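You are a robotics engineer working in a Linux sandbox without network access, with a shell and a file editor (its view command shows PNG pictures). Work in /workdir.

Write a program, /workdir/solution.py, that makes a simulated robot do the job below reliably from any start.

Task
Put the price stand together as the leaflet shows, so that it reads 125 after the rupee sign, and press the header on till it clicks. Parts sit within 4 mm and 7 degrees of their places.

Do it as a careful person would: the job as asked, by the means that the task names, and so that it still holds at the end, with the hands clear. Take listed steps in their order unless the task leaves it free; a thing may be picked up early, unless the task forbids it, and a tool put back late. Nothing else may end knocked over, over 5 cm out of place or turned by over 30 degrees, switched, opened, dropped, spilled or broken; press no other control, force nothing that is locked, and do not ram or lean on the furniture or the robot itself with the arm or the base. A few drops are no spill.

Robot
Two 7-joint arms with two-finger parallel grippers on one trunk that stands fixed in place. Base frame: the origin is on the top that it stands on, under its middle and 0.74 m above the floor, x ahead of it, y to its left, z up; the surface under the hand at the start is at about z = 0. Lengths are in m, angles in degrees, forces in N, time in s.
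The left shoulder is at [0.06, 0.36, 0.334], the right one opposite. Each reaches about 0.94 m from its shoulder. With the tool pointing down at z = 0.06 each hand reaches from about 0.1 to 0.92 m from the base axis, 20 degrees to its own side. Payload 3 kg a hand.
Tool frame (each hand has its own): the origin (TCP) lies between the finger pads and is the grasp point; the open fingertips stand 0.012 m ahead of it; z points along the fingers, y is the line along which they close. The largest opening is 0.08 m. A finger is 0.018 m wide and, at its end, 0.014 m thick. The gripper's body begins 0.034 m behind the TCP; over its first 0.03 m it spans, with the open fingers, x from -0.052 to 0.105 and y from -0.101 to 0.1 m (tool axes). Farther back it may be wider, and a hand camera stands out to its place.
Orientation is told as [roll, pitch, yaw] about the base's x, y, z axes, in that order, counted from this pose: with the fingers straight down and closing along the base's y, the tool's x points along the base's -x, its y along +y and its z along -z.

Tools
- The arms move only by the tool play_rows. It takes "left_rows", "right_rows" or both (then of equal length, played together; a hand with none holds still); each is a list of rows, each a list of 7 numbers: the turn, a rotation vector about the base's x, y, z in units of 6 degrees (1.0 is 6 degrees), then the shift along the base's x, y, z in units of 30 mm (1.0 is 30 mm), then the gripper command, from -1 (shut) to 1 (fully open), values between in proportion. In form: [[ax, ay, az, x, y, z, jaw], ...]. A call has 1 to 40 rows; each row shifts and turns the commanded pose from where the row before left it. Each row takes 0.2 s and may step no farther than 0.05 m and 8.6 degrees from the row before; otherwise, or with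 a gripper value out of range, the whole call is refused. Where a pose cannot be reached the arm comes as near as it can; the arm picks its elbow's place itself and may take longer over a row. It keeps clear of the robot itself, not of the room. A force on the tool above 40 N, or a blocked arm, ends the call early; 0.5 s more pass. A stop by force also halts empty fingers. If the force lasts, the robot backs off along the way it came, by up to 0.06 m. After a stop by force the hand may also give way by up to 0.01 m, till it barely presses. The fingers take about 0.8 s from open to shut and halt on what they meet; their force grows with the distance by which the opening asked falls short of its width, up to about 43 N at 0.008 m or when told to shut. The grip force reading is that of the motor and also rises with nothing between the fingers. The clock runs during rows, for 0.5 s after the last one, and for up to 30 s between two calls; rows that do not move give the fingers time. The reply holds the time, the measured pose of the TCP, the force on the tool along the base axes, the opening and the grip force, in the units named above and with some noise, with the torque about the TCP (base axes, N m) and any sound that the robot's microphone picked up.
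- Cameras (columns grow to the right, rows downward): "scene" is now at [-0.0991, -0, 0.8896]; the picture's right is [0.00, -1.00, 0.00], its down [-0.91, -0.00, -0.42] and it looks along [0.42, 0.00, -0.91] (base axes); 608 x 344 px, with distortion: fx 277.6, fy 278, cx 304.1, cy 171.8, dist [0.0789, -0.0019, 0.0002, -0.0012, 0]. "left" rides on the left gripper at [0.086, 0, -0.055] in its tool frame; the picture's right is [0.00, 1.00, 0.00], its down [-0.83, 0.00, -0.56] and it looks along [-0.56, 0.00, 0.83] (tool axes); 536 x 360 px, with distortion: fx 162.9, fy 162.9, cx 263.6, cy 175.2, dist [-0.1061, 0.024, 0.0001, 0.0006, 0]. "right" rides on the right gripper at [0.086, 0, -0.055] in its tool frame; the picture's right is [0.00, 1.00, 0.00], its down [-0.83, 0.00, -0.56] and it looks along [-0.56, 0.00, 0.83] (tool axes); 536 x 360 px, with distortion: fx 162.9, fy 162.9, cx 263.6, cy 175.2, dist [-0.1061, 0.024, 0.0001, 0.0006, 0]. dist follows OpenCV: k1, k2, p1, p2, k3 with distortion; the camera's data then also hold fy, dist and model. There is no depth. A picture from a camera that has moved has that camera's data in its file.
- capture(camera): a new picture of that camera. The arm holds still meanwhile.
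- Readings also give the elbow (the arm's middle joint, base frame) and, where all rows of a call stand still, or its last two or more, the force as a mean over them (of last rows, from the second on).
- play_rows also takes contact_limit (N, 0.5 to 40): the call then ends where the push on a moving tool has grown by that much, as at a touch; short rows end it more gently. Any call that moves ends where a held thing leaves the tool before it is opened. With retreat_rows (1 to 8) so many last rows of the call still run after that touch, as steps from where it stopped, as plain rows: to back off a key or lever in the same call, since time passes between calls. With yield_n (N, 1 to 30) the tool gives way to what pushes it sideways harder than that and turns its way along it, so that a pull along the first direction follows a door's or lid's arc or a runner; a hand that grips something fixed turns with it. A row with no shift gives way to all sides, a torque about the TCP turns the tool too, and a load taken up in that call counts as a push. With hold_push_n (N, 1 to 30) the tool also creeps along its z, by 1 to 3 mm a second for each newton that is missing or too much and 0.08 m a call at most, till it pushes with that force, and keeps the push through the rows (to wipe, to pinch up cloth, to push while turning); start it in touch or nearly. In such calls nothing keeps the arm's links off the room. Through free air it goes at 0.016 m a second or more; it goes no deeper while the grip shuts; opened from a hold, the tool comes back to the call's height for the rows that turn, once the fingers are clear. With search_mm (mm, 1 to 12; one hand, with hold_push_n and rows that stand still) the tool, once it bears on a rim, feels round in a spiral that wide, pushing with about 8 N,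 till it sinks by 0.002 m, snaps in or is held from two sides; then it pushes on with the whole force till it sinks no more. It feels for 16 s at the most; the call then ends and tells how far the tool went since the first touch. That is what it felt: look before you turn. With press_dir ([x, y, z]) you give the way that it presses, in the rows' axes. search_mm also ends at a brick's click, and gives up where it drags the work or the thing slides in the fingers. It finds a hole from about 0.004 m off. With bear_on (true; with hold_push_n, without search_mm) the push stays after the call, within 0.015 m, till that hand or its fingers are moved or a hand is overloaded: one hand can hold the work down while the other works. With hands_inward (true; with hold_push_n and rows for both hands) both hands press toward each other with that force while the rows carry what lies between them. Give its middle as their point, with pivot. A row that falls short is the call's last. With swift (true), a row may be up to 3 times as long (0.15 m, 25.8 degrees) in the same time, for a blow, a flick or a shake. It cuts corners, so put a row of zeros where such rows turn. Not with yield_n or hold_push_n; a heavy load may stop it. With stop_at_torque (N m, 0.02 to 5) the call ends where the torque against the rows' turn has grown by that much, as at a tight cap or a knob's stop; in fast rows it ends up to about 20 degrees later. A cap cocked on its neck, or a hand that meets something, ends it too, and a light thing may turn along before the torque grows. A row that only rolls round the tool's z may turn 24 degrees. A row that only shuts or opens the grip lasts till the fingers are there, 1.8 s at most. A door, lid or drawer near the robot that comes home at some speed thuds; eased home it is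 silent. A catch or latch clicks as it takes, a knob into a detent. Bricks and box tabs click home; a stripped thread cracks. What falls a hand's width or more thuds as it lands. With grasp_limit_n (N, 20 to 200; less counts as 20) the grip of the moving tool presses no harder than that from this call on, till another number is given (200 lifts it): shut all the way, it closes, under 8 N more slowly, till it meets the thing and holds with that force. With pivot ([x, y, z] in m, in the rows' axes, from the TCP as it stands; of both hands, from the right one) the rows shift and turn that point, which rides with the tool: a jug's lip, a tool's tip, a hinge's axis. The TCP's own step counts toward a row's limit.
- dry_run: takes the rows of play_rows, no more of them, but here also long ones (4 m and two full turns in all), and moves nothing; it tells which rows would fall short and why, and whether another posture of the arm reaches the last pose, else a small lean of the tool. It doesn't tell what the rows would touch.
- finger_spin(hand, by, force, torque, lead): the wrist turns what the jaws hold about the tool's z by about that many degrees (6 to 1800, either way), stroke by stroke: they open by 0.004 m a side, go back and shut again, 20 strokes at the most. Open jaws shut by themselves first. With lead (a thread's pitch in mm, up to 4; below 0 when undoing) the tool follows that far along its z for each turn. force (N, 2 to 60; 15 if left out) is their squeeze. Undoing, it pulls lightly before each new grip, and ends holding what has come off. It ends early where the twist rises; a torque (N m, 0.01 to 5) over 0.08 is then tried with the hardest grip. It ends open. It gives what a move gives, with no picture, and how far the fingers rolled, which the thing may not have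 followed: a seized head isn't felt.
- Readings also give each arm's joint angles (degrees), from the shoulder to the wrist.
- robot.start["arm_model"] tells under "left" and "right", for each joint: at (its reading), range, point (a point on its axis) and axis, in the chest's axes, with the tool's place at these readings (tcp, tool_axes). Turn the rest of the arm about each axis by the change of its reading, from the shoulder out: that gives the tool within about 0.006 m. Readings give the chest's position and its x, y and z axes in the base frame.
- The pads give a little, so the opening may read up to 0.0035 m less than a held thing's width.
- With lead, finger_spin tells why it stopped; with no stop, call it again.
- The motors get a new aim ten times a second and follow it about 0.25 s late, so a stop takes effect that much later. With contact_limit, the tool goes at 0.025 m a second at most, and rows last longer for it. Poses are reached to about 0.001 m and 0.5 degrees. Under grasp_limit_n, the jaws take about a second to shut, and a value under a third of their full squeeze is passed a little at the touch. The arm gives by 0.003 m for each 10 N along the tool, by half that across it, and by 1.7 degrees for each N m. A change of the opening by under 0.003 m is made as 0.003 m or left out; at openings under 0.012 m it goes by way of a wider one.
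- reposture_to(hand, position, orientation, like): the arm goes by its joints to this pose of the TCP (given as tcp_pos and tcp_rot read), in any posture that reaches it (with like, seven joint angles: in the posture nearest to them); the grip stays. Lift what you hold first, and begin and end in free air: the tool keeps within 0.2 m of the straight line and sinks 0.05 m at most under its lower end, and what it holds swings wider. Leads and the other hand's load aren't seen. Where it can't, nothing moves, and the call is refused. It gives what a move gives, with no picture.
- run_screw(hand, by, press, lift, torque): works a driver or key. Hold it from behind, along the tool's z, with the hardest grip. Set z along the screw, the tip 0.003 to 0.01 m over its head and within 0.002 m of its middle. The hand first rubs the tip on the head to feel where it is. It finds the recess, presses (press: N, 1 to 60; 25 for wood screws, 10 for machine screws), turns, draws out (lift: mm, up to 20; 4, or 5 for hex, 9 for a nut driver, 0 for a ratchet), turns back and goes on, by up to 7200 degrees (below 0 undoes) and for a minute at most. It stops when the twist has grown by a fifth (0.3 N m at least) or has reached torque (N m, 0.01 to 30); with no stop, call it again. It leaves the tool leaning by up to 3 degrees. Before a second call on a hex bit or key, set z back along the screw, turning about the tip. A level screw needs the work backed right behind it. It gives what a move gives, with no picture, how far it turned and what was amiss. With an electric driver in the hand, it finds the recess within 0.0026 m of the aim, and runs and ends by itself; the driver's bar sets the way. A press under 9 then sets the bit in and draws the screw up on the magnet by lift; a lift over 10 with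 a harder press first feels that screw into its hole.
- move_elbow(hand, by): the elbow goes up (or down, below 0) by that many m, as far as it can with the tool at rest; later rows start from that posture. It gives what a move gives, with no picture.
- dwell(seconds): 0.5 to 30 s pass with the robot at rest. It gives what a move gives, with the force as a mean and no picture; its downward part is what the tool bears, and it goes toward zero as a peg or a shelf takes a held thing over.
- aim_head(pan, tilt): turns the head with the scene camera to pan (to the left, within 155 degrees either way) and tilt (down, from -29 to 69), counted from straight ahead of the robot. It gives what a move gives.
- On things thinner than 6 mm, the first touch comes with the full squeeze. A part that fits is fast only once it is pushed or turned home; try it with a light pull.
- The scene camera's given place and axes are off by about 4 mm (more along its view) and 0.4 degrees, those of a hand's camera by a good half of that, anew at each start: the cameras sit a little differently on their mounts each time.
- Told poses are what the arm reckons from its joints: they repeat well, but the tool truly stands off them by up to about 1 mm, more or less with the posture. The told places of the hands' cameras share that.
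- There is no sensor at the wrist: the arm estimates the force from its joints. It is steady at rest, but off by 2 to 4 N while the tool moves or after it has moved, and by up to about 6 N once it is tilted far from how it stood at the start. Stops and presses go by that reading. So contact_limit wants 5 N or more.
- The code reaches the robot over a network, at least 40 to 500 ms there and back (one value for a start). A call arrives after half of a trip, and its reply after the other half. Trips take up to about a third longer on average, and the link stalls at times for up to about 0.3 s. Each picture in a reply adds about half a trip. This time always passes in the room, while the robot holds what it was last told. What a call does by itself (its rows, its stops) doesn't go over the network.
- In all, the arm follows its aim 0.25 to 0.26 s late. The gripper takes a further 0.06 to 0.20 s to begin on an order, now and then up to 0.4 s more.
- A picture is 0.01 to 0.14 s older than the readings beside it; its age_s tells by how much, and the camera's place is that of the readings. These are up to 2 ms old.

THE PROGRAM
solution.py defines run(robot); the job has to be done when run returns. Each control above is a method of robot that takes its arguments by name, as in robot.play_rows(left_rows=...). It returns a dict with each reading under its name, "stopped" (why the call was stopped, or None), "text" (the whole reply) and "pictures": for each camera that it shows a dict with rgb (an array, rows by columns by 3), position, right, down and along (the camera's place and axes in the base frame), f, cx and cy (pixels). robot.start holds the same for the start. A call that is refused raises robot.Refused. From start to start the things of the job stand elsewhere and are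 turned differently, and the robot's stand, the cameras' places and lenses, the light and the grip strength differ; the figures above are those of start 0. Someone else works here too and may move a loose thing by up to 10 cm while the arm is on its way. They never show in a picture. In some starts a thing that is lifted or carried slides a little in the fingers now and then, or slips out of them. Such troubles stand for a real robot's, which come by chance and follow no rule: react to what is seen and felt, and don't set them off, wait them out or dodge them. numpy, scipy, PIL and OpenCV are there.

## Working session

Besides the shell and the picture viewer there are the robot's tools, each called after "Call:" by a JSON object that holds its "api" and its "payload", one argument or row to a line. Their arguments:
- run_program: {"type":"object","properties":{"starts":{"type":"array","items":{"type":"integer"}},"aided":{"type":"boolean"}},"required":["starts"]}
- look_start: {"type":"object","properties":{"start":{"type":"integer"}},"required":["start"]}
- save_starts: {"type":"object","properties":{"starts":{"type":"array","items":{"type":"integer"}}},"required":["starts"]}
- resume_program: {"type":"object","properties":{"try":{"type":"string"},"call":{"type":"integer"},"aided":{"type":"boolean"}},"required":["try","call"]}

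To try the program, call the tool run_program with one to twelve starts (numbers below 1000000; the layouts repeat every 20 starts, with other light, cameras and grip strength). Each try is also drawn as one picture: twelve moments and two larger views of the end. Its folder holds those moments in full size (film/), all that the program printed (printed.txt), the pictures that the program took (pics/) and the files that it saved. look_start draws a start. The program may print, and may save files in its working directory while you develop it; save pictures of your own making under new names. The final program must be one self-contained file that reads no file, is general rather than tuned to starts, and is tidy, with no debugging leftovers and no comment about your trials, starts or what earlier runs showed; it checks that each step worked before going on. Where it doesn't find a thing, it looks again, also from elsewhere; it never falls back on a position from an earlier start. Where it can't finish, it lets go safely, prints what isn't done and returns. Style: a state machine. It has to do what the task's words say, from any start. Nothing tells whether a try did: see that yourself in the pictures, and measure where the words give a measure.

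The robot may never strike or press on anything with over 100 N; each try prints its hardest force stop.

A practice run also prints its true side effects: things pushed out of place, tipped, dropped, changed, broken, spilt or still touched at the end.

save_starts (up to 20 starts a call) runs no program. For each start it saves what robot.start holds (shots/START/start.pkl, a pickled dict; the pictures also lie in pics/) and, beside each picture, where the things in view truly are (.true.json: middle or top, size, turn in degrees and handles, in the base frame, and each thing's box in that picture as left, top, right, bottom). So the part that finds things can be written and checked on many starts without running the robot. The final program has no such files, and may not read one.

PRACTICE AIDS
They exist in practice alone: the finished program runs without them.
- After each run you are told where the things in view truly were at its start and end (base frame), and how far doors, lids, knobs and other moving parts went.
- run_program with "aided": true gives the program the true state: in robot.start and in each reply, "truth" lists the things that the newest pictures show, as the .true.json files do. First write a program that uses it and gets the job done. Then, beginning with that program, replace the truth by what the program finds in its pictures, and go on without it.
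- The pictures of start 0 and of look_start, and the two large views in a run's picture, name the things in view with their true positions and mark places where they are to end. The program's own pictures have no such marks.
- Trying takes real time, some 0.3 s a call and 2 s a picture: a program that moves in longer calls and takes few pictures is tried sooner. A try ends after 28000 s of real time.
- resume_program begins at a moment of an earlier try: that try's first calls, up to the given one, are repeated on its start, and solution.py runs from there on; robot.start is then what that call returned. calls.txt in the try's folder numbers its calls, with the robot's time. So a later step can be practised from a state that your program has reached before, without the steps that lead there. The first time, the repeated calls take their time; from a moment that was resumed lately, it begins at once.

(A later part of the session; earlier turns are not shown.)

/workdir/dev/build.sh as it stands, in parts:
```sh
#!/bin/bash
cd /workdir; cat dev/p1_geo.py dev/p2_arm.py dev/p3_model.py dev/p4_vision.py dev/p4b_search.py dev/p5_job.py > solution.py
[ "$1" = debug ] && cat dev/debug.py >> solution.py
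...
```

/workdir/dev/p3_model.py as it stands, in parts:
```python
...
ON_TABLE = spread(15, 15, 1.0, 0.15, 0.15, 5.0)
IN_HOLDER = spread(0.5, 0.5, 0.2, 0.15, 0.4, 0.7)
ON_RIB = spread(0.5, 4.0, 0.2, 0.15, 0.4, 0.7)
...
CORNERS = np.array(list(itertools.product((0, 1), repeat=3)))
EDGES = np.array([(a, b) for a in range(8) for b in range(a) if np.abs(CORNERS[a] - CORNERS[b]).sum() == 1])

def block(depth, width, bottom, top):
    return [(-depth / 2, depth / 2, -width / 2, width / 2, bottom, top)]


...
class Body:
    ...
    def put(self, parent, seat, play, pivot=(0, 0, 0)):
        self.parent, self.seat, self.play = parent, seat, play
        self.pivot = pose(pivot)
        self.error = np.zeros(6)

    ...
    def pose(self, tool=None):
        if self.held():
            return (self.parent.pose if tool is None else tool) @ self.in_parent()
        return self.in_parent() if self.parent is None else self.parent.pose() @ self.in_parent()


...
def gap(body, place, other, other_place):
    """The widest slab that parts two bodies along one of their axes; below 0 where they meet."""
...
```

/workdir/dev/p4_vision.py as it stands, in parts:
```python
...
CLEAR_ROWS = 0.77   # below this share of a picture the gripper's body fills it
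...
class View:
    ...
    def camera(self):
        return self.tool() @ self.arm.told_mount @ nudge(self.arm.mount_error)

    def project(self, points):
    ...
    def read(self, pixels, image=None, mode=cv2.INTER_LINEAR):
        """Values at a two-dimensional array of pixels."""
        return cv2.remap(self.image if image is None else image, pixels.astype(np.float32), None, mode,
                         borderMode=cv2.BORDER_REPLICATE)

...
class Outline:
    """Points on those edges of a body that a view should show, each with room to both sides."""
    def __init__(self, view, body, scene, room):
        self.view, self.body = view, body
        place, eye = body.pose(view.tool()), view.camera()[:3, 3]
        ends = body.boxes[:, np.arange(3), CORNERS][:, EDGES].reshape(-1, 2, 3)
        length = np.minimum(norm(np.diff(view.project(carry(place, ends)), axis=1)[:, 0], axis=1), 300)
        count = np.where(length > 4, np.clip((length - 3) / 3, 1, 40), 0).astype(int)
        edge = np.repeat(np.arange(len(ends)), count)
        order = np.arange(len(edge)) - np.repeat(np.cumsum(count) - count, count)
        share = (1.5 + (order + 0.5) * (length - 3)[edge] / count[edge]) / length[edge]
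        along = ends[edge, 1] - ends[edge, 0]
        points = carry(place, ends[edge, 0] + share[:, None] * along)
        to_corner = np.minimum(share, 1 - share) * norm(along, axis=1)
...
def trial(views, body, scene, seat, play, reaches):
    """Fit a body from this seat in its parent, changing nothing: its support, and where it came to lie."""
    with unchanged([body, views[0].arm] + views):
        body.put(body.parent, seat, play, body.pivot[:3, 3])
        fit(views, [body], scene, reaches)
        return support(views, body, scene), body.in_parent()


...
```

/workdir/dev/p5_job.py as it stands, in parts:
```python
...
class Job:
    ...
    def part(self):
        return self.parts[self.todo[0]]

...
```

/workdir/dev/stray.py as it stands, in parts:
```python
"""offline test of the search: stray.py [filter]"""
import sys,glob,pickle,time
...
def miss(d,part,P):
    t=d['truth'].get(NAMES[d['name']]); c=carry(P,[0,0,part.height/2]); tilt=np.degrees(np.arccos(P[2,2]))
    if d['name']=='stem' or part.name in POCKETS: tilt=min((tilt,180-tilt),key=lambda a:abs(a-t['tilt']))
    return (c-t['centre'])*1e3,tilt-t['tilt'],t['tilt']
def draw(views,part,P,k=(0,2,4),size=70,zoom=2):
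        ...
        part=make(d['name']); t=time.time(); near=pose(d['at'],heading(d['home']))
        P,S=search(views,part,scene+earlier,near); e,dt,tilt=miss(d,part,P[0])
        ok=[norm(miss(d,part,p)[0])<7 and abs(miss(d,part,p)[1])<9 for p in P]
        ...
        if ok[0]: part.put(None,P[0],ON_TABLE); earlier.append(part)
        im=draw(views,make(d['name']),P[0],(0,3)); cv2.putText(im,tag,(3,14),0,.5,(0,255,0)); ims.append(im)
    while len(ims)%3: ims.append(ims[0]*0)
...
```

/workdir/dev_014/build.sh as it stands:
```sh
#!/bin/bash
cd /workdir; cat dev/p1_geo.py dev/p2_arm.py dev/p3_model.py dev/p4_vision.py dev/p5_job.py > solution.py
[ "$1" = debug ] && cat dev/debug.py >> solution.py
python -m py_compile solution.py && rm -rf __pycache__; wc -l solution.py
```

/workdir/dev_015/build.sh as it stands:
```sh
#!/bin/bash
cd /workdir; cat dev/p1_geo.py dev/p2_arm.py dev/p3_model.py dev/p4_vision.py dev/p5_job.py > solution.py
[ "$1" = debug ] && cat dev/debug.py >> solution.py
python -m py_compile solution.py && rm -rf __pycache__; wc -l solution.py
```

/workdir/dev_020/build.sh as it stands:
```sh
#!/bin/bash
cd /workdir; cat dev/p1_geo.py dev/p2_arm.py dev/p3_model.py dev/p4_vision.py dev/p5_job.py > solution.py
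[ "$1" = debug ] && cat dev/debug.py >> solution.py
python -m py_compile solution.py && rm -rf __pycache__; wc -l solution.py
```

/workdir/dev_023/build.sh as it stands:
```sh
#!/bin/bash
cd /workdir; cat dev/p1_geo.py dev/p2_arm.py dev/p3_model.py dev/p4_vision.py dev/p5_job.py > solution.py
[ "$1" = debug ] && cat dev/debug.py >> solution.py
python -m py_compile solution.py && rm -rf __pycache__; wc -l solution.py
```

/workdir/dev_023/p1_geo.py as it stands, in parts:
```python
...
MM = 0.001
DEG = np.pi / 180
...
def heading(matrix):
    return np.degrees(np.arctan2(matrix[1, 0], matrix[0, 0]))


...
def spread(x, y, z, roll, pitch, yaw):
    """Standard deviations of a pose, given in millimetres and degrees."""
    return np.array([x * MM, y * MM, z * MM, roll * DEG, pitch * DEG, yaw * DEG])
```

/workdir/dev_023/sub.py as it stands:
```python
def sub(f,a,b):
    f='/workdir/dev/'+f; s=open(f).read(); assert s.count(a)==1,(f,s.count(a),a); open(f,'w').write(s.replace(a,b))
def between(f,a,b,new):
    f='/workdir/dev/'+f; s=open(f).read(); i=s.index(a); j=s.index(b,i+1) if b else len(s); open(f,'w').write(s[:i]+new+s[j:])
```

View /tmp/a.png

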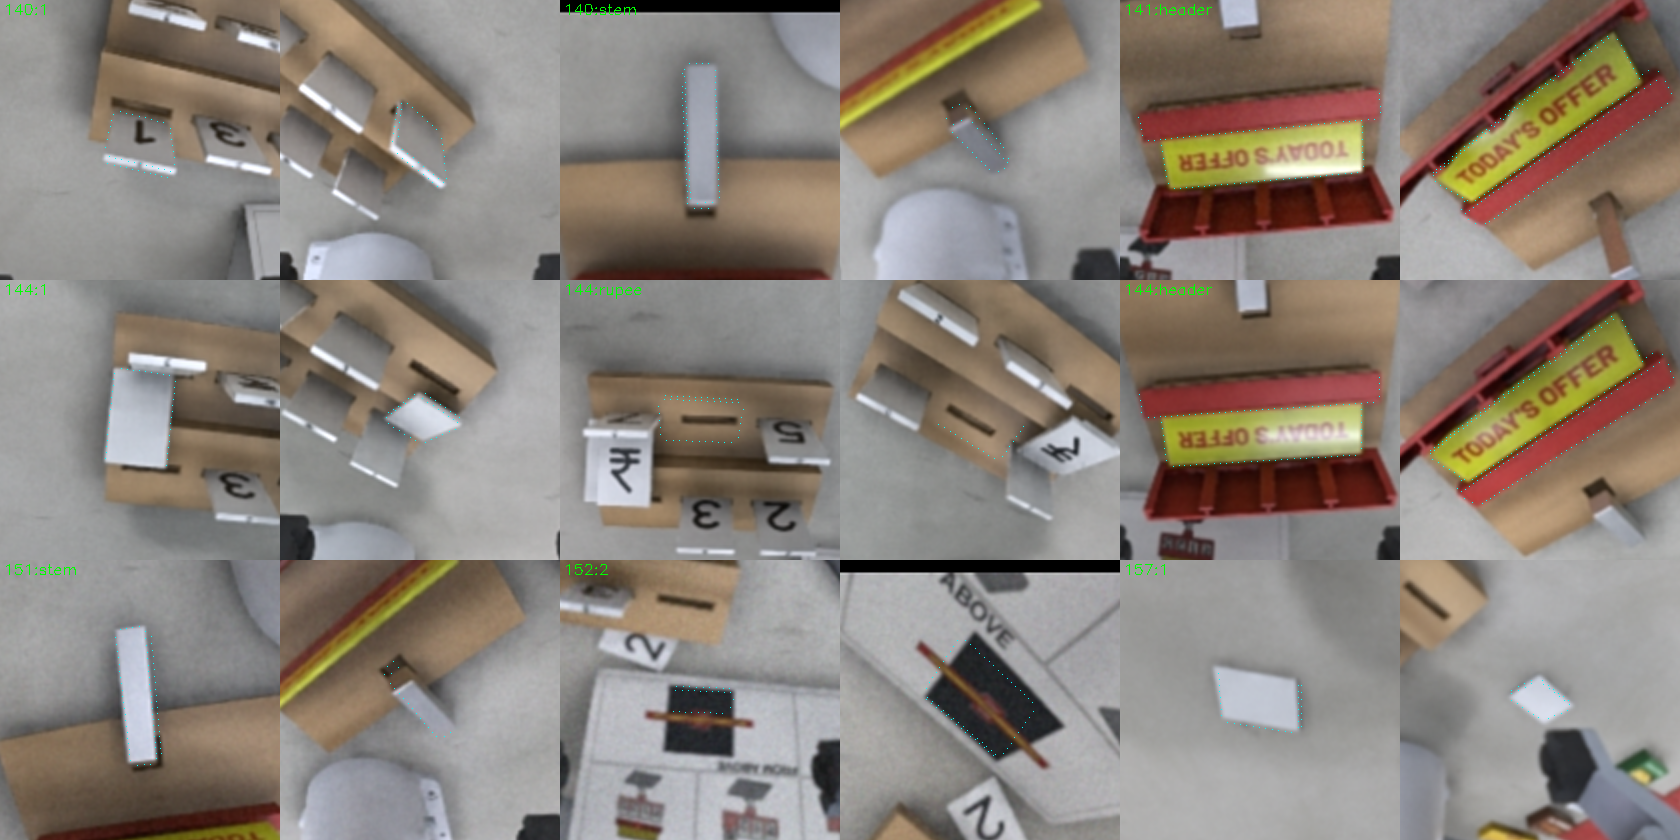

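```bash
cd /workdir; cat > dev/p4b_search.py <<'E'
# ---------------------------------------------------------------- searching for a fallen part

def fresh_edges(view, scene):
    """Per pixel, the edges that no known thing explains, as a vector of twice their angle."""
    right, down = (cv2.Sobel(view.image, -1, *axis, scale=1 / 8) for axis in ((1, 0), (0, 1)))
    doubled = np.stack([(right ** 2 - down ** 2).sum(2), 2 * (right * down).sum(2)], -1)
    doubled = cv2.GaussianBlur(doubled, (0, 0), 0.8)
    doubled /= norm(doubled, axis=2, keepdims=True) + 0.04 ** 2
    for body in scene:
        outline = Outline(view, body, scene, 0.5)
        dashes = outline.pixels[:, None] + outline.across[:, None, ::-1] * [(-4, 4), (4, -4)]
        cv2.polylines(doubled, list(np.round(dashes).astype(np.int32)), False, (0, 0), 5)
    doubled[int(CLEAR_ROWS * len(doubled)):] = doubled[:4] = doubled[:, :4] = doubled[:, -4:] = 0
    return doubled


def hull_corners(body, places):
    return np.einsum("nij,bkj->nbki", places[:, :3, :3], corners(body.hull)) + places[:, None, None, :3, 3]


def likeness(views, edges, body, places):
    """How well the body's hull at each of many poses matches the edges and the colours in the views."""
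    points, total, weight = hull_corners(body, places), 0, 0
    for view, field in zip(views, edges):
        eye = np.einsum("nji,nj->ni", places[:, :3, :3], view.camera()[:3, 3] - places[:, :3, 3])[:, None]
        beyond = (eye > body.hull[:, :, 1]) * 1 - (eye < body.hull[:, :, 0])
        facing = (beyond[:, :, None] * (CORNERS[EDGES].sum(1) - 1) > 0).any(-1)
        pixels = view.project(points).astype(np.float32)
        start, along = pixels[:, :, EDGES[:, 0]], pixels[:, :, EDGES[:, 1]] - pixels[:, :, EDGES[:, 0]]
        line = start[..., None, :] + along[..., None, :] * np.linspace(0.1, 0.9, 5, dtype=np.float32)[:, None]
        seen = view.read(line.reshape(len(places), -1, 2), field).reshape(line.shape)
        x, y, length = along[..., :1], along[..., 1:], norm(along, axis=-1) + 1e-3
        merit = ((seen[..., 0] * (y * y - x * x) - seen[..., 1] * 2 * x * y) / length[..., None] ** 2).clip(-0.2, 0.8)
        merit = merit.mean(-1)
        inner = 0.7 * line[..., 2, :] + 0.3 * pixels.mean(2, keepdims=True)
        for box, colour in zip(range(len(body.hull)), (body.colours[0], body.colours[-1])):
            if colour in view.masks:
                merit[:, box] += 0.4 * view.read(inner[:, box], view.masks[colour])
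        total = total + (merit * facing * length ** 0.7).sum((1, 2))
        weight = weight + (facing * length ** 0.7).sum((1, 2))
    return total / weight


def best_unlike(body, places, scores, count, apart):
    """The indices of the best poses whose hulls differ by this much."""
    shapes = np.sort(hull_corners(body, places), axis=2).reshape(len(places), -1)
    left, chosen = np.argsort(-scores)[:20 * count], []
    while len(left) and len(chosen) < count:
        chosen.append(left[0])
        left = left[np.abs(shapes[left] - shapes[left[0]]).max(1) > apart]
    return chosen


def resting_places(views, body, scene, near):
    """Poses in which a part may have come to rest after a fall from this one: random guesses, bettered in rounds."""
    random, count = np.random.default_rng(len(views)), 80000
    middle, sharp = np.array([0, 0, body.height / 2]), [fresh_edges(view, scene) for view in views]

    def lowest(places):
        return hull_corners(body, places)[..., 2].min((1, 2))

    def rate(places):
        batches = np.array_split(places, len(places) // 4000 + 1)
        afloat = np.maximum(0, np.abs(lowest(places) - 0.02) - 0.022)
        return np.concatenate([likeness(views, edges, body, batch) for batch in batches]) - 20 * afloat

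    upright = random.random(count) < 0.25
    yaw = np.where(upright, heading(near) + random.normal(0, 15, count), random.uniform(0, 360, count))
    tilt = np.where(upright, 0, random.choice((-90, 90), count)) + random.normal(0, 18, count)
    places = np.tile(np.eye(4), (count, 1, 1))
    places[:, :3, :3] = Rotation.from_euler("ZYX", np.c_[yaw, tilt, random.normal(0, 8, count)], True).as_matrix()
    places[:, :3, 3] = near[:3, 3] - places[:, :3, :3] @ middle
    places[:, :2, 3] += random.normal(0, 1, (count, 2)) * np.where(upright, 0.02, 0.07)[:, None]
    places[:, 2, 3] += random.choice((0, 0, 0.018, 0.018, 0.039), count) - lowest(places)
    for blur, keep, rounds in ((4.0, 2000, 12), (2.5, 400, 30), (1.2, 80, 60)):
        edges = [(1 + 0.6 * blur) * cv2.GaussianBlur(field, (0, 0), blur) for field in sharp]
        scores = rate(places)
        chosen = best_unlike(body, places, scores, keep, 0.005)
        places, scores = places[chosen], scores[chosen]
        for _ in range(rounds):
            steps = random.normal(0, blur, (len(places), 6)) * random.uniform(0, 1.5, (len(places), 1))
            others = places.copy()
            others[:, :3, :3] = Rotation.from_rotvec(1.5 * DEG * steps[:, 3:]).as_matrix() @ places[:, :3, :3]
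            others[:, :3, 3] += (places - others)[:, :3, :3] @ middle + MM * steps[:, :3]
            other_scores = rate(others)
            places[other_scores > scores] = others[other_scores > scores]
            scores = np.maximum(scores, other_scores)
    chosen = best_unlike(body, places, scores, 8, 0.005)
    return places[chosen], scores[chosen]

E
cat > /tmp/e.py <<'E'
exec(open('/workdir/dev/sub.py').read())
M='p3_model.py'; V='p4_vision.py'
sub(M,'''def block(depth''','''def corners(boxes):
    return boxes[:, np.arange(3), CORNERS]


def block(depth''')
sub(M,"IN_HOLDER = ","ASTRAY = spread(3, 3, 3, 4.0, 4.0, 4.0)\nIN_HOLDER = ")
sub(V,"body.boxes[:, np.arange(3), CORNERS][:, EDGES]","corners(body.boxes)[:, EDGES]")
between('stray.py',"        P,S=search(","        im=draw(",'''        sc=scene+earlier; P,S=resting_places(views,part,sc,near); t1=time.time()-t
        part.put(None,P[0],ASTRAY,(0,0,part.height/2)); R=[]
        for p,s in zip(P,S):
            for turn in ((0,180) if part.name=='frame' else (0,)):
                q,p2=trial(views,part,sc+[part],p@pose(yaw=turn),ASTRAY,(3,2,1.5,1.5)); e,dt,tilt=miss(d,part,p2)
                R.append((q,s,min(gap(part,p2,b,b.pose()) for b in sc)*1e3,norm(e),dt,p2,e))
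        R.sort(key=lambda r:-r[0]-r[1]); P=[r[5] for r in R]; ok=[r[3]<4 and abs(r[4])<4 for r in R]
        print('%-11s'%tag,'OK ' if ok[0] else 'BAD',R[0][6],'t%d'%tilt,' | '.join('%s q%.2f s%.2f g%.0f'%('+' if o else '-',*r[:3]) for r,o in list(zip(R,ok))[:5]),'%.0f/%.0fs'%(t1,time.time()-t),flush=True)
        if ok[0]: part.put(None,P[0],ON_TABLE); earlier.append(part)
''')
E
python /tmp/e.py; timeout 580 python dev/stray.py
```

```text
140:1       OK  [ 0.6 -0.2 -0.5] t0 + q0.87 s0.98 g-0 | - q0.92 s0.94 g-6 | + q0.88 s0.97 g1 | - q0.68 s0.89 g1 | - q0.35 s0.88 g43 20/21s
140:5       OK  [ 0.6 -0.2 -2.1] t90 + q0.96 s1.12 g-0 | + q0.96 s1.10 g-0 | + q0.96 s1.10 g-0 | + q0.96 s1.07 g-0 | + q0.96 s1.04 g-0 21/22s
140:stem    OK  [ 0.6  1.4 -1.5] t110 + q0.86 s0.56 g-4 | + q0.85 s0.53 g-4 | + q0.85 s0.53 g-1 | + q0.85 s0.53 g-1 | + q0.82 s0.55 g-4 23/23s
140:frame   OK  [0.6 1.3 0.2] t108 + q0.96 s0.95 g-3 | + q0.96 s0.94 g-2 | + q0.96 s0.94 g-3 | + q0.96 s0.93 g-2 | + q0.96 s0.93 g-3 45/54s
140:header  OK  [ 0.2  1.4 -0.1] t80 + q0.99 s1.10 g-6 | + q0.99 s1.10 g-6 | + q0.99 s1.10 g-6 | + q0.99 s1.09 g-6 | + q0.99 s1.09 g-6 47/49s
141:2       OK  [-0.1  0.9 -1.4] t90 + q0.96 s1.07 g-1 | + q0.96 s1.06 g-1 | + q0.96 s1.05 g-1 | + q0.96 s1.05 g-1 | + q0.95 s1.05 g-1 22/23s
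141:rupee   OK  [-0.6  1.  -1.6] t90 + q0.95 s1.10 g4 | + q0.96 s1.09 g4 | + q0.95 s1.08 g4 | + q0.95 s1.08 g4 | + q0.96 s1.07 g4 30/31s
141:stem    OK  [-0.3 -1.5 -1.2] t16 + q0.83 s0.53 g-11 | + q0.83 s0.51 g-12 | + q0.82 s0.50 g-11 | + q0.82 s0.49 g-12 | + q0.80 s0.45 g-12 22/23s
141:frame   OK  [-0.5 -1.   0.4] t0 + q0.93 s0.88 g-0 | + q0.93 s0.86 g-0 | + q0.93 s0.85 g0 | + q0.92 s0.86 g-1 | + q0.93 s0.85 g-1 42/49s
141:header  OK  [-0.7 -1.3 -0.2] t72 + q0.98 s0.94 g-2 | - q0.84 s0.99 g-4 | - q0.83 s0.95 g-4 | - q0.83 s0.94 g-5 | - q0.83 s0.93 g-4 42/44s
144:1       OK  [-0.2  0.8 -0.2] t125 + q0.84 s0.93 g-2 | + q0.82 s0.91 g-2 | + q0.83 s0.90 g-2 | + q0.82 s0.90 g-2 | + q0.83 s0.89 g-2 19/20s
144:rupee   BAD [-197.2  -11.2  -19.7] t125 - q0.40 s0.88 g100 | - q0.36 s0.88 g109 | - q0.36 s0.88 g116 | - q0.36 s0.87 g102 | - q0.30 s0.86 g101 21/22s
144:stem    OK  [-1.   0.3 -1. ] t111 + q0.90 s0.59 g-2 | + q0.90 s0.57 g-2 | + q0.91 s0.57 g-2 | - q0.72 s0.56 g-8 | - q0.67 s0.56 g-10 24/25s
144:header  OK  [-1.1 -0.1  0.1] t73 + q0.98 s0.93 g-1 | + q0.98 s0.93 g-1 | + q0.98 s0.92 g-1 | - q0.78 s0.97 g-3 | - q0.79 s0.94 g-3 47/48s
144:frame   OK  [-1.  -0.5  0. ] t90 + q0.97 s0.99 g-0 | + q0.97 s0.96 g-0 | + q0.97 s0.96 g-0 | + q0.97 s0.96 g-0 | + q0.97 s0.96 g-0 49/58s
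151:5       OK  [-1.   0.1 -1.4] t90 + q0.96 s1.18 g28 | + q0.96 s1.17 g28 | + q0.96 s1.16 g28 | + q0.96 s1.15 g28 | + q0.96 s1.13 g28 25/26s
151:1       OK  [-1.2 -0.4 -0.3] t108 + q0.92 s1.01 g-4 | + q0.91 s1.01 g-3 | + q0.88 s1.03 g-4 | + q0.88 s1.02 g-3 | + q0.87 s1.02 g-4 25/26s
Still running in the background as job /tmp/bash_jobs.1000/ef9dfc231b20 (pid 6862).
```

```bash
cd /workdir; python -m cProfile -s tottime dev/stray.py 140:stem | head -14; uptime
```

```text
140:stem    OK  [ 0.6  1.4 -1.5] t110 + q0.86 s0.56 g-4 | + q0.85 s0.53 g-4 | + q0.85 s0.53 g-1 | + q0.85 s0.53 g-1 | + q0.82 s0.55 g-4 26/27s
         1125117 function calls (1108837 primitive calls) in 27.806 seconds

   Ordered by: internal time

   ncalls  tottime  percall  cumtime  percall filename:lineno(function)
        4   13.322    3.331   22.629    5.657 <string>:758(best_unlike)
    17373   10.001    0.001   10.001    0.001 {method 'reduce' of 'numpy.ufunc' objects}
      125    1.206    0.010    2.570    0.021 <string>:735(likeness)
     1354    0.493    0.000    0.493    0.000 {built-in method numpy._core._multiarray_umath.c_einsum}
      247    0.280    0.001    0.619    0.003 <string>:371(cast)
     1225    0.235    0.000    0.235    0.000 {remap}
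     2356    0.200    0.000    0.447    0.000 <string>:453(project)
        1    0.158    0.158   26.033   26.033 <string>:768(resting_places)
 03:18:05 up  4:32,  0 users,  load average: 0.73, 0.86, 0.79
```

```bash
cd /workdir; ls; ls dev; wc -l dev/p*.py; cat dev/build.sh
```

```text
dev
dev_014
dev_015
dev_020
dev_023
pics
runs
shots
solution.py
start0
ba.py
base.py
bias.py
build.sh
collect.py
debug.py
dims.py
drop.py
kin.py
layouts.py
lg.sh
mont.py
off.py
online.py
online.sh
p1_geo.py
p2_arm.py
p3_model.py
p4_vision.py
p4b_search.py
p5_job.py
replay.py
slides.py
st.sh
stray.py
sub.py
vis0.py
zh.py
zoom.py
zz.py
   86 dev/p1_geo.py
  152 dev/p2_arm.py
  163 dev/p3_model.py
  313 dev/p4_vision.py
   90 dev/p4b_search.py
  657 dev/p5_job.py
 1461 total
#!/bin/bash
cd /workdir; cat dev/p1_geo.py dev/p2_arm.py dev/p3_model.py dev/p4_vision.py dev/p4b_search.py dev/p5_job.py > solution.py
[ "$1" = debug ] && cat dev/debug.py >> solution.py
python -m py_compile solution.py && rm -rf __pycache__; wc -l solution.py
```

```bash
cd /workdir; cat dev/p1_geo.py dev/p2_arm.py
```

```text
"""Put the price stand together: stem, frame, the tiles for "rupee 1 2 5", then the header.

The hand cameras find the foot and the two holders by colour. Box models of the parts are
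then fitted to the edges in the pictures, the held part and its seat together, and the part
is fed in under a force limit. The state machine in Job checks every step.
"""
import contextlib
import itertools

import cv2
import numpy as np
from numpy.linalg import inv, norm
from scipy.optimize import linear_sum_assignment
from scipy.spatial.transform import Rotation

MM = 0.001
DEG = np.pi / 180


# ---------------------------------------------------------------- poses (4 x 4 matrices)

def pose(at=(0, 0, 0), yaw=0.0, pitch=0.0, roll=0.0):
    matrix = np.eye(4)
    matrix[:3, :3] = Rotation.from_euler("xyz", [roll, pitch, yaw], degrees=True).as_matrix()
    matrix[:3, 3] = at
    return matrix


FINGERS_DOWN = np.diag([-1.0, 1.0, -1.0, 1.0])


def hand_pose(at, yaw, lean=0.0):
    """Fingers down; a positive lean tips the hand toward the side of its camera."""
    return pose(at, yaw, -lean) @ FINGERS_DOWN


def nudge(change):
    """The pose for a shift and a rotation vector."""
    matrix = np.eye(4)
    matrix[:3, :3] = cv2.Rodrigues(np.asarray(change[3:], float))[0]
    matrix[:3, 3] = change[:3]
    return matrix


def shifted(matrix, by):
    return pose(by) @ matrix


def raised(matrix, height):
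    """The same pose, at this height at least."""
    return shifted(matrix, (0, 0, max(0.0, height - matrix[2, 3])))


def difference(start, goal):
    """Shift and rotation vector from one pose to another, in the base's axes."""
    turn = Rotation.from_matrix(goal[:3, :3] @ start[:3, :3].T).as_rotvec()
    return np.r_[goal[:3, 3] - start[:3, 3], turn]


def distance(start, goal):
    return norm(goal[:3, 3] - start[:3, 3])


def advanced(matrix, change):
    result = nudge(np.r_[0, 0, 0, change[3:]]) @ matrix
    result[:3, 3] = matrix[:3, 3] + change[:3]
    return result


def carry(matrix, points):
    return np.asarray(points) @ matrix[:3, :3].T + matrix[:3, 3]


def heading(matrix):
    return np.degrees(np.arctan2(matrix[1, 0], matrix[0, 0]))


def wrap(angle, period=360.0):
    return (angle + period / 2) % period - period / 2


def spread(x, y, z, roll, pitch, yaw):
    """Standard deviations of a pose, given in millimetres and degrees."""
    return np.array([x * MM, y * MM, z * MM, roll * DEG, pitch * DEG, yaw * DEG])


# ---------------------------------------------------------------- the arms

TRAVEL = 0.30       # height of the TCP between places
MOUNT_SPREAD = spread(2.5, 2.5, 4.0, 0.3, 0.3, 0.3)


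class Trouble(Exception):
    """The job cannot go on."""


class Bumped(Exception):
    """The arm was stopped where nothing should have been in its way."""


class Slipped(Exception):
    """The part has left the fingers."""


def camera_pose(picture):
    matrix = pose(picture["position"])
    axes = np.array([picture["right"], picture["down"], picture["along"]]).T
    matrix[:3, :3] = Rotation.from_matrix(axes).as_matrix()
    return matrix


class Arm:
    """One arm with its gripper and its camera."""

    def __init__(self, robot, side):
        self.robot, self.side = robot, side
        self.sign = 1 if side == "left" else -1
        self.shoulder = np.add(robot.start["chest position"], robot.start["arm_model"][side]["point"][1])
        self.sounds = []
        self.note(robot.start)
        self.jaw = 1.0
        self.parked = self.laden = False
        self.told_mount = inv(self.pose) @ camera_pose(robot.start["pictures"][side])
        self.mount_error = np.zeros(6)
        self.mount_doubt = np.diag(MOUNT_SPREAD ** 2)

    def note(self, reply):
        roll, pitch, yaw = reply[self.side + "_tcp_rot"]
        self.pose = pose(reply[self.side + "_tcp_pos"], yaw, pitch, roll) @ FINGERS_DOWN
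        self.width = reply[self.side + "_width"]
        self.force = np.array(reply[self.side + "_contact_force"])
        self.stopped = reply["stopped"]
        self.sounds += [line for line in reply["text"].splitlines() if line.startswith("heard")]

    def row(self, change):
        return [float(v) for v in np.r_[change[3:] / (6 * DEG), change[:3] / 0.03, self.jaw]]

    def rows_through(self, goals, step, turn):
        """Rows along straight lines through these poses, no longer than step and turn."""
        rows, start = [], self.pose
        for goal in goals:
            stops, swing = [start, goal], self.wound(goal) - self.wound(start)
            if abs(swing) > 150:        # the short way round may lead past the wrist's stop
                stops.insert(1, advanced(start, np.r_[difference(start, goal)[:3], 0, 0, swing * DEG] / 2))
            for change in map(difference, stops, stops[1:]):
                count = int(np.ceil(max(norm(change[:3]) / step, norm(change[3:]) / (turn * DEG), 1e-3)))
                rows += [self.row(change / count)] * count
            start = goal
        return rows

    def play(self, rows, **options):
        """False if the arm was stopped."""
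        for first in range(0, len(rows), 40):
            self.note(self.robot.play_rows(**{self.side + "_rows": rows[first:first + 40]}, **options))
            if self.laden and (self.width < 0.002 or "left the tool" in str(self.stopped)):
                raise Slipped()
            if self.stopped:
                return False
        return True

    def move(self, *goals, step=0.035, turn=7.0, **options):
        """Go through these poses. False if the arm was stopped."""
        return self.play(self.rows_through(goals, step, turn), **options)

    def go(self, *goals, **options):
        """Go through free air."""
        if not self.move(*goals, **options):
            raise Bumped(self.stopped)

    def can_follow(self, *goals):
        rows = self.rows_through(goals, 0.05, 15.0)
        if len(rows) > 40:
            rows = self.rows_through(goals, 0.15, 40.0)
        try:
            return "every row is in reach" in self.robot.dry_run(**{self.side + "_rows": rows})["text"]
        except self.robot.Refused:
            return False

    def set_opening(self, width):
        self.jaw = float(np.clip(width / 0.04 - 1, -1, 1))

    def grip(self, width):
        self.set_opening(width)
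        for _ in range(2):
            if self.play([self.row(np.zeros(6))]):
                break

    def bearing(self, at):
        return np.degrees(np.arctan2(at[1] - self.shoulder[1], at[0] - self.shoulder[0]))

    def wrist_turn(self, tool):
        """About where the last joint stands with the elbow up."""
        return self.sign * wrap(heading(tool @ FINGERS_DOWN) - self.bearing(tool[:3, 3]))

    def wound(self, tool):
        """The hand's heading as the sum of the turns of shoulder and wrist."""
        return self.bearing(tool[:3, 3]) + self.sign * self.wrist_turn(tool)

    def strain(self, tool):
        """0 for a pose in the middle of the arm's range, 1 and more where it cannot be held."""
        flange = tool[:3, 3] - 0.207 * tool[:3, 2] - self.shoulder
        outward = flange - tool[:3, 2] * (flange @ tool[:3, 2])
        stretch = norm(flange - 0.088 * outward / norm(outward))
        return max(abs(stretch - 0.468) / 0.235, abs(self.wrist_turn(tool) + 20) / 130)

    def swing(self, bearing, radius, height):
        """Turn the whole arm about its shoulder, with the elbow up."""
        at = self.shoulder + radius * np.array([np.cos(bearing * DEG), np.sin(bearing * DEG), 0])
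        at[2] = height
        like = [-self.sign * bearing, -36 + 230 * (radius - 0.36), 0, 140, 0, 65, 0]
        self.note(self.robot.reposture_to(hand=self.side, position=[float(v) for v in at],
                                          orientation=[0.0, 0.0, float(bearing)], like=[float(v) for v in like]))
        if self.stopped:
            raise Bumped(self.stopped)

    def draw_in(self):
        """Up and toward the shoulder, away from whatever stands behind the work."""
        outward = self.pose[:3, 3] - self.shoulder
        outward[2] = 0
        high = shifted(raised(self.pose, 0.38), -0.02 * outward / norm(outward))
        near = shifted(high, -(norm(outward) - 0.40) * outward / norm(outward))
        self.go(high, near)

    def park(self):
        if not self.parked:
            self.draw_in()
            for bearing, radius, height in ((0, 0.36, 0.38), (65, 0.36, 0.38), (134, 0.46, 0.33)):
                self.swing(self.sign * bearing, radius, height)
            self.parked = True

    def unpark(self):
        """Bring the hand over the work."""
        for bearing in (65, 0) if self.parked else ():
            self.swing(self.sign * bearing, 0.36, 0.38)
        self.swing(-self.sign * 55, 0.42, 0.36)
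        self.parked = False
```

```bash
cd /workdir; cat dev/p3_model.py
```

```text
# ---------------------------------------------------------------- the things, as boxes
# A thing's origin is the middle of its underside; its front faces -x. Boxes are in
# millimetres: (x from, x to, y from, y to, z from, z to).

ON_TABLE = spread(15, 15, 1.0, 0.15, 0.15, 5.0)
ASTRAY = spread(3, 3, 3, 4.0, 4.0, 4.0)
IN_HOLDER = spread(0.5, 0.5, 0.2, 0.15, 0.4, 0.7)
ON_RIB = spread(0.5, 4.0, 0.2, 0.15, 0.4, 0.7)
IN_SOCKET = spread(0.4, 0.4, 0.3, 1.0, 0.7, 2.0)
IN_POCKET = spread(0.5, 0.5, 0.3, 0.3, 1.0, 1.0)
JUST_GRIPPED = spread(0.2, 1.0, 0.3, 0.1, 0.3, 0.3)
IN_FINGERS = spread(0.2, 0.5, 1.5, 0.3, 0.3, 0.3)
SLID_IN_FINGERS = spread(0.2, 1.5, 2.0, 2.0, 0.3, 0.3)


CORNERS = np.array(list(itertools.product((0, 1), repeat=3)))
EDGES = np.array([(a, b) for a in range(8) for b in range(a) if np.abs(CORNERS[a] - CORNERS[b]).sum() == 1])


def corners(boxes):
    return boxes[:, np.arange(3), CORNERS]


def block(depth, width, bottom, top):
    return [(-depth / 2, depth / 2, -width / 2, width / 2, bottom, top)]


def mirrored(*boxes):
    return list(boxes) + [(a, b, -d, -c, e, f) for a, b, c, d, e, f in boxes]


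def socket(outer, bottom, top):
    far, near = outer / 2, 10.35
    return ([(-far, -near, -far, far, bottom, top), (near, far, -far, far, bottom, top)]
            + mirrored((-near, near, near, far, bottom, top)))


class Body:
    """A rigid thing. Its pose is its seat in a parent (a body, an arm or the table) and a fitted error."""

    def __init__(self, name, rounding=0.0, hull=None, **boxes_by_colour):
        self.name = name
        self.colours = [colour for colour, boxes in boxes_by_colour.items() for _ in boxes]
        self.boxes = np.vstack(list(boxes_by_colour.values())).reshape(-1, 3, 2) * MM
        self.hull = self.boxes if hull is None else np.reshape(hull, (-1, 3, 2)) * MM
        self.height = self.boxes[:, 2, 1].max()
        self.rounding = np.broadcast_to(rounding, len(self.boxes)) * MM       # of each box's edges
        self.put(None, None, ON_TABLE)

    def put(self, parent, seat, play, pivot=(0, 0, 0)):
        self.parent, self.seat, self.play = parent, seat, play
        self.pivot = pose(pivot)
        self.error = np.zeros(6)

    def chain(self):
        """This body and those that carry it."""
        return [self] + (self.parent.chain() if isinstance(self.parent, Body) else [])

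    def known(self):
        return all(body.seat is not None for body in self.chain())

    def held(self):
        return isinstance(self.parent, Arm)

    def in_parent(self):
        return self.seat @ self.pivot @ nudge(self.error) @ inv(self.pivot)

    def pose(self, tool=None):
        if self.held():
            return (self.parent.pose if tool is None else tool) @ self.in_parent()
        return self.in_parent() if self.parent is None else self.parent.pose() @ self.in_parent()


@contextlib.contextmanager
def unchanged(things):
    """Try something out: afterwards these things are as they were."""
    kept = [dict(vars(thing)) for thing in things]
    try:
        yield
    finally:
        for thing, state in zip(things, kept):
            vars(thing).update(state)


def make_foot():
    return Body("foot", (5.5, 0, 0, 0, 0), dark=block(125.4, 125.4, 0, 14.6) + socket(33.6, 14.6, 45.5))


def make_stem():
    return Body("stem", 0.9, metal=block(19.6, 19.6, 0, 84.7))


def make_frame():
    plates = [(3, 7, -99, 99, 20.3, 78), (-7, 3, -99, 99, 20.3, 29), (-7, -3, -99, 99, 29, 33)]
    walls = block(6, 3.3, 29, 78) + mirrored((-3, 3, 46.55, 49.85, 29, 78), (-3, 3, 94.8, 99, 29, 78))
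    lips = [(-7, -3, -5.5, 5.5, 33, 78)] + mirrored((-7, -3, 42.7, 53.7, 33, 78), (-7, -3, 90.9, 99, 33, 78))
    return Body("frame", 0.9, block(14, 198, 20.3, 78) + block(30, 30, 0, 20),
                red=plates + walls + lips + socket(30, 0, 20))


def make_header():
    return Body("header", 0.9, red=block(14, 197.8, 0, 25.3), yellow=block(4, 169.8, 25.3, 70.1))


def make_tile(name):
    return Body(name, white=block(4.8, 43.7, 0, 69.9))


def make_board():
    return Body("parts holder", wood=block(190.2, 219.8, 0, 17.9))


def make_rack():
    return Body("tile holder", wood=[(-69.8, 0, -99.8, 99.8, 0, 16.8), (0, 69.8, -99.8, 99.8, 0, 39)])


def make_fingers(opening):
    inner = opening / 2 / MM
    return Body("fingers", robot=mirrored((-10, 10, inner - 0.5, inner + 15.5, -13, 12),
                                          (-11, 11, inner, inner + 22, -40, -6),
                                          (-12, 12, inner, inner + 28, -40, -14)))


HAND = Body("hand", robot=[(-33, 33, -101, 101, -130, -34), (-52, 105, -30, 30, -100, -34)])
MAST = Body("mast", robot=block(110, 110, 0, 60) + block(90, 70, 60, 140) + block(50, 50, 140, 900))
ARM_BASE = Body("arm's base", robot=[(-150, 75, -75, 75, 0, 140), (-150, 30, -100, 100, 0, 140)])

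BOARD_SEATS = {"stem": (-0.0681, 0, 0.006), "header": (-0.0102, 0, 0.018), "frame": (0.0648, 0, 0.018)}
RACK_SEATS = [(x, y, z) for x, z in ((-0.035, 0.008), (0.035, 0.030)) for y in (0.064, 0.0, -0.064)]
POCKETS = {"rupee": 0.0727, "1": 0.0242, "2": -0.0242, "5": -0.0727}


def cast(origin, rays, solids):
    """What the rays meet first among (pose, boxes) solids: ray length, running box number, face normal."""
    nearest, number, normal = np.full(len(rays), np.inf), np.full(len(rays), -1), np.zeros((len(rays), 3))
    each, first = np.arange(len(rays)), 0
    for place, boxes in solids:
        local = rays @ place[:3, :3] + 1e-12
        cuts = (boxes - carry(inv(place), origin)[:, None])[None] / local[:, None, :, None]
        enters, leaves = np.minimum(cuts[..., 0], cuts[..., 1]), np.maximum(cuts[..., 0], cuts[..., 1])
        length = enters.max(2)
        length[(length > leaves.min(2)) | (length <= 0)] = np.inf
        box = length.argmin(1)
        axis = enters[each, box].argmax(1)
        closer = length[each, box] < nearest
        nearest[closer] = length[each, box][closer]
        number[closer] = first + box[closer]
        normal[closer] = (-np.sign(local[each, axis])[:, None] * place[:3, :3].T[axis])[closer]
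        first += len(boxes)
    return nearest, number, normal


def gap(body, place, other, other_place):
    """The widest slab that parts two bodies along one of their axes; below 0 where they meet."""
    axes = np.vstack([place[:3, :3].T, other_place[:3, :3].T])
    spans = []
    for thing, where in ((body, place), (other, other_place)):
        half = np.diff(thing.boxes, axis=2)[..., 0] / 2
        spans.append((carry(where, thing.boxes.mean(2)) @ axes.T, half @ np.abs(axes @ where[:3, :3]).T))
    (middle, reach), (other_middle, other_reach) = spans
    return (np.abs(middle[:, None] - other_middle) - reach[:, None] - other_reach).max(2).min()
```

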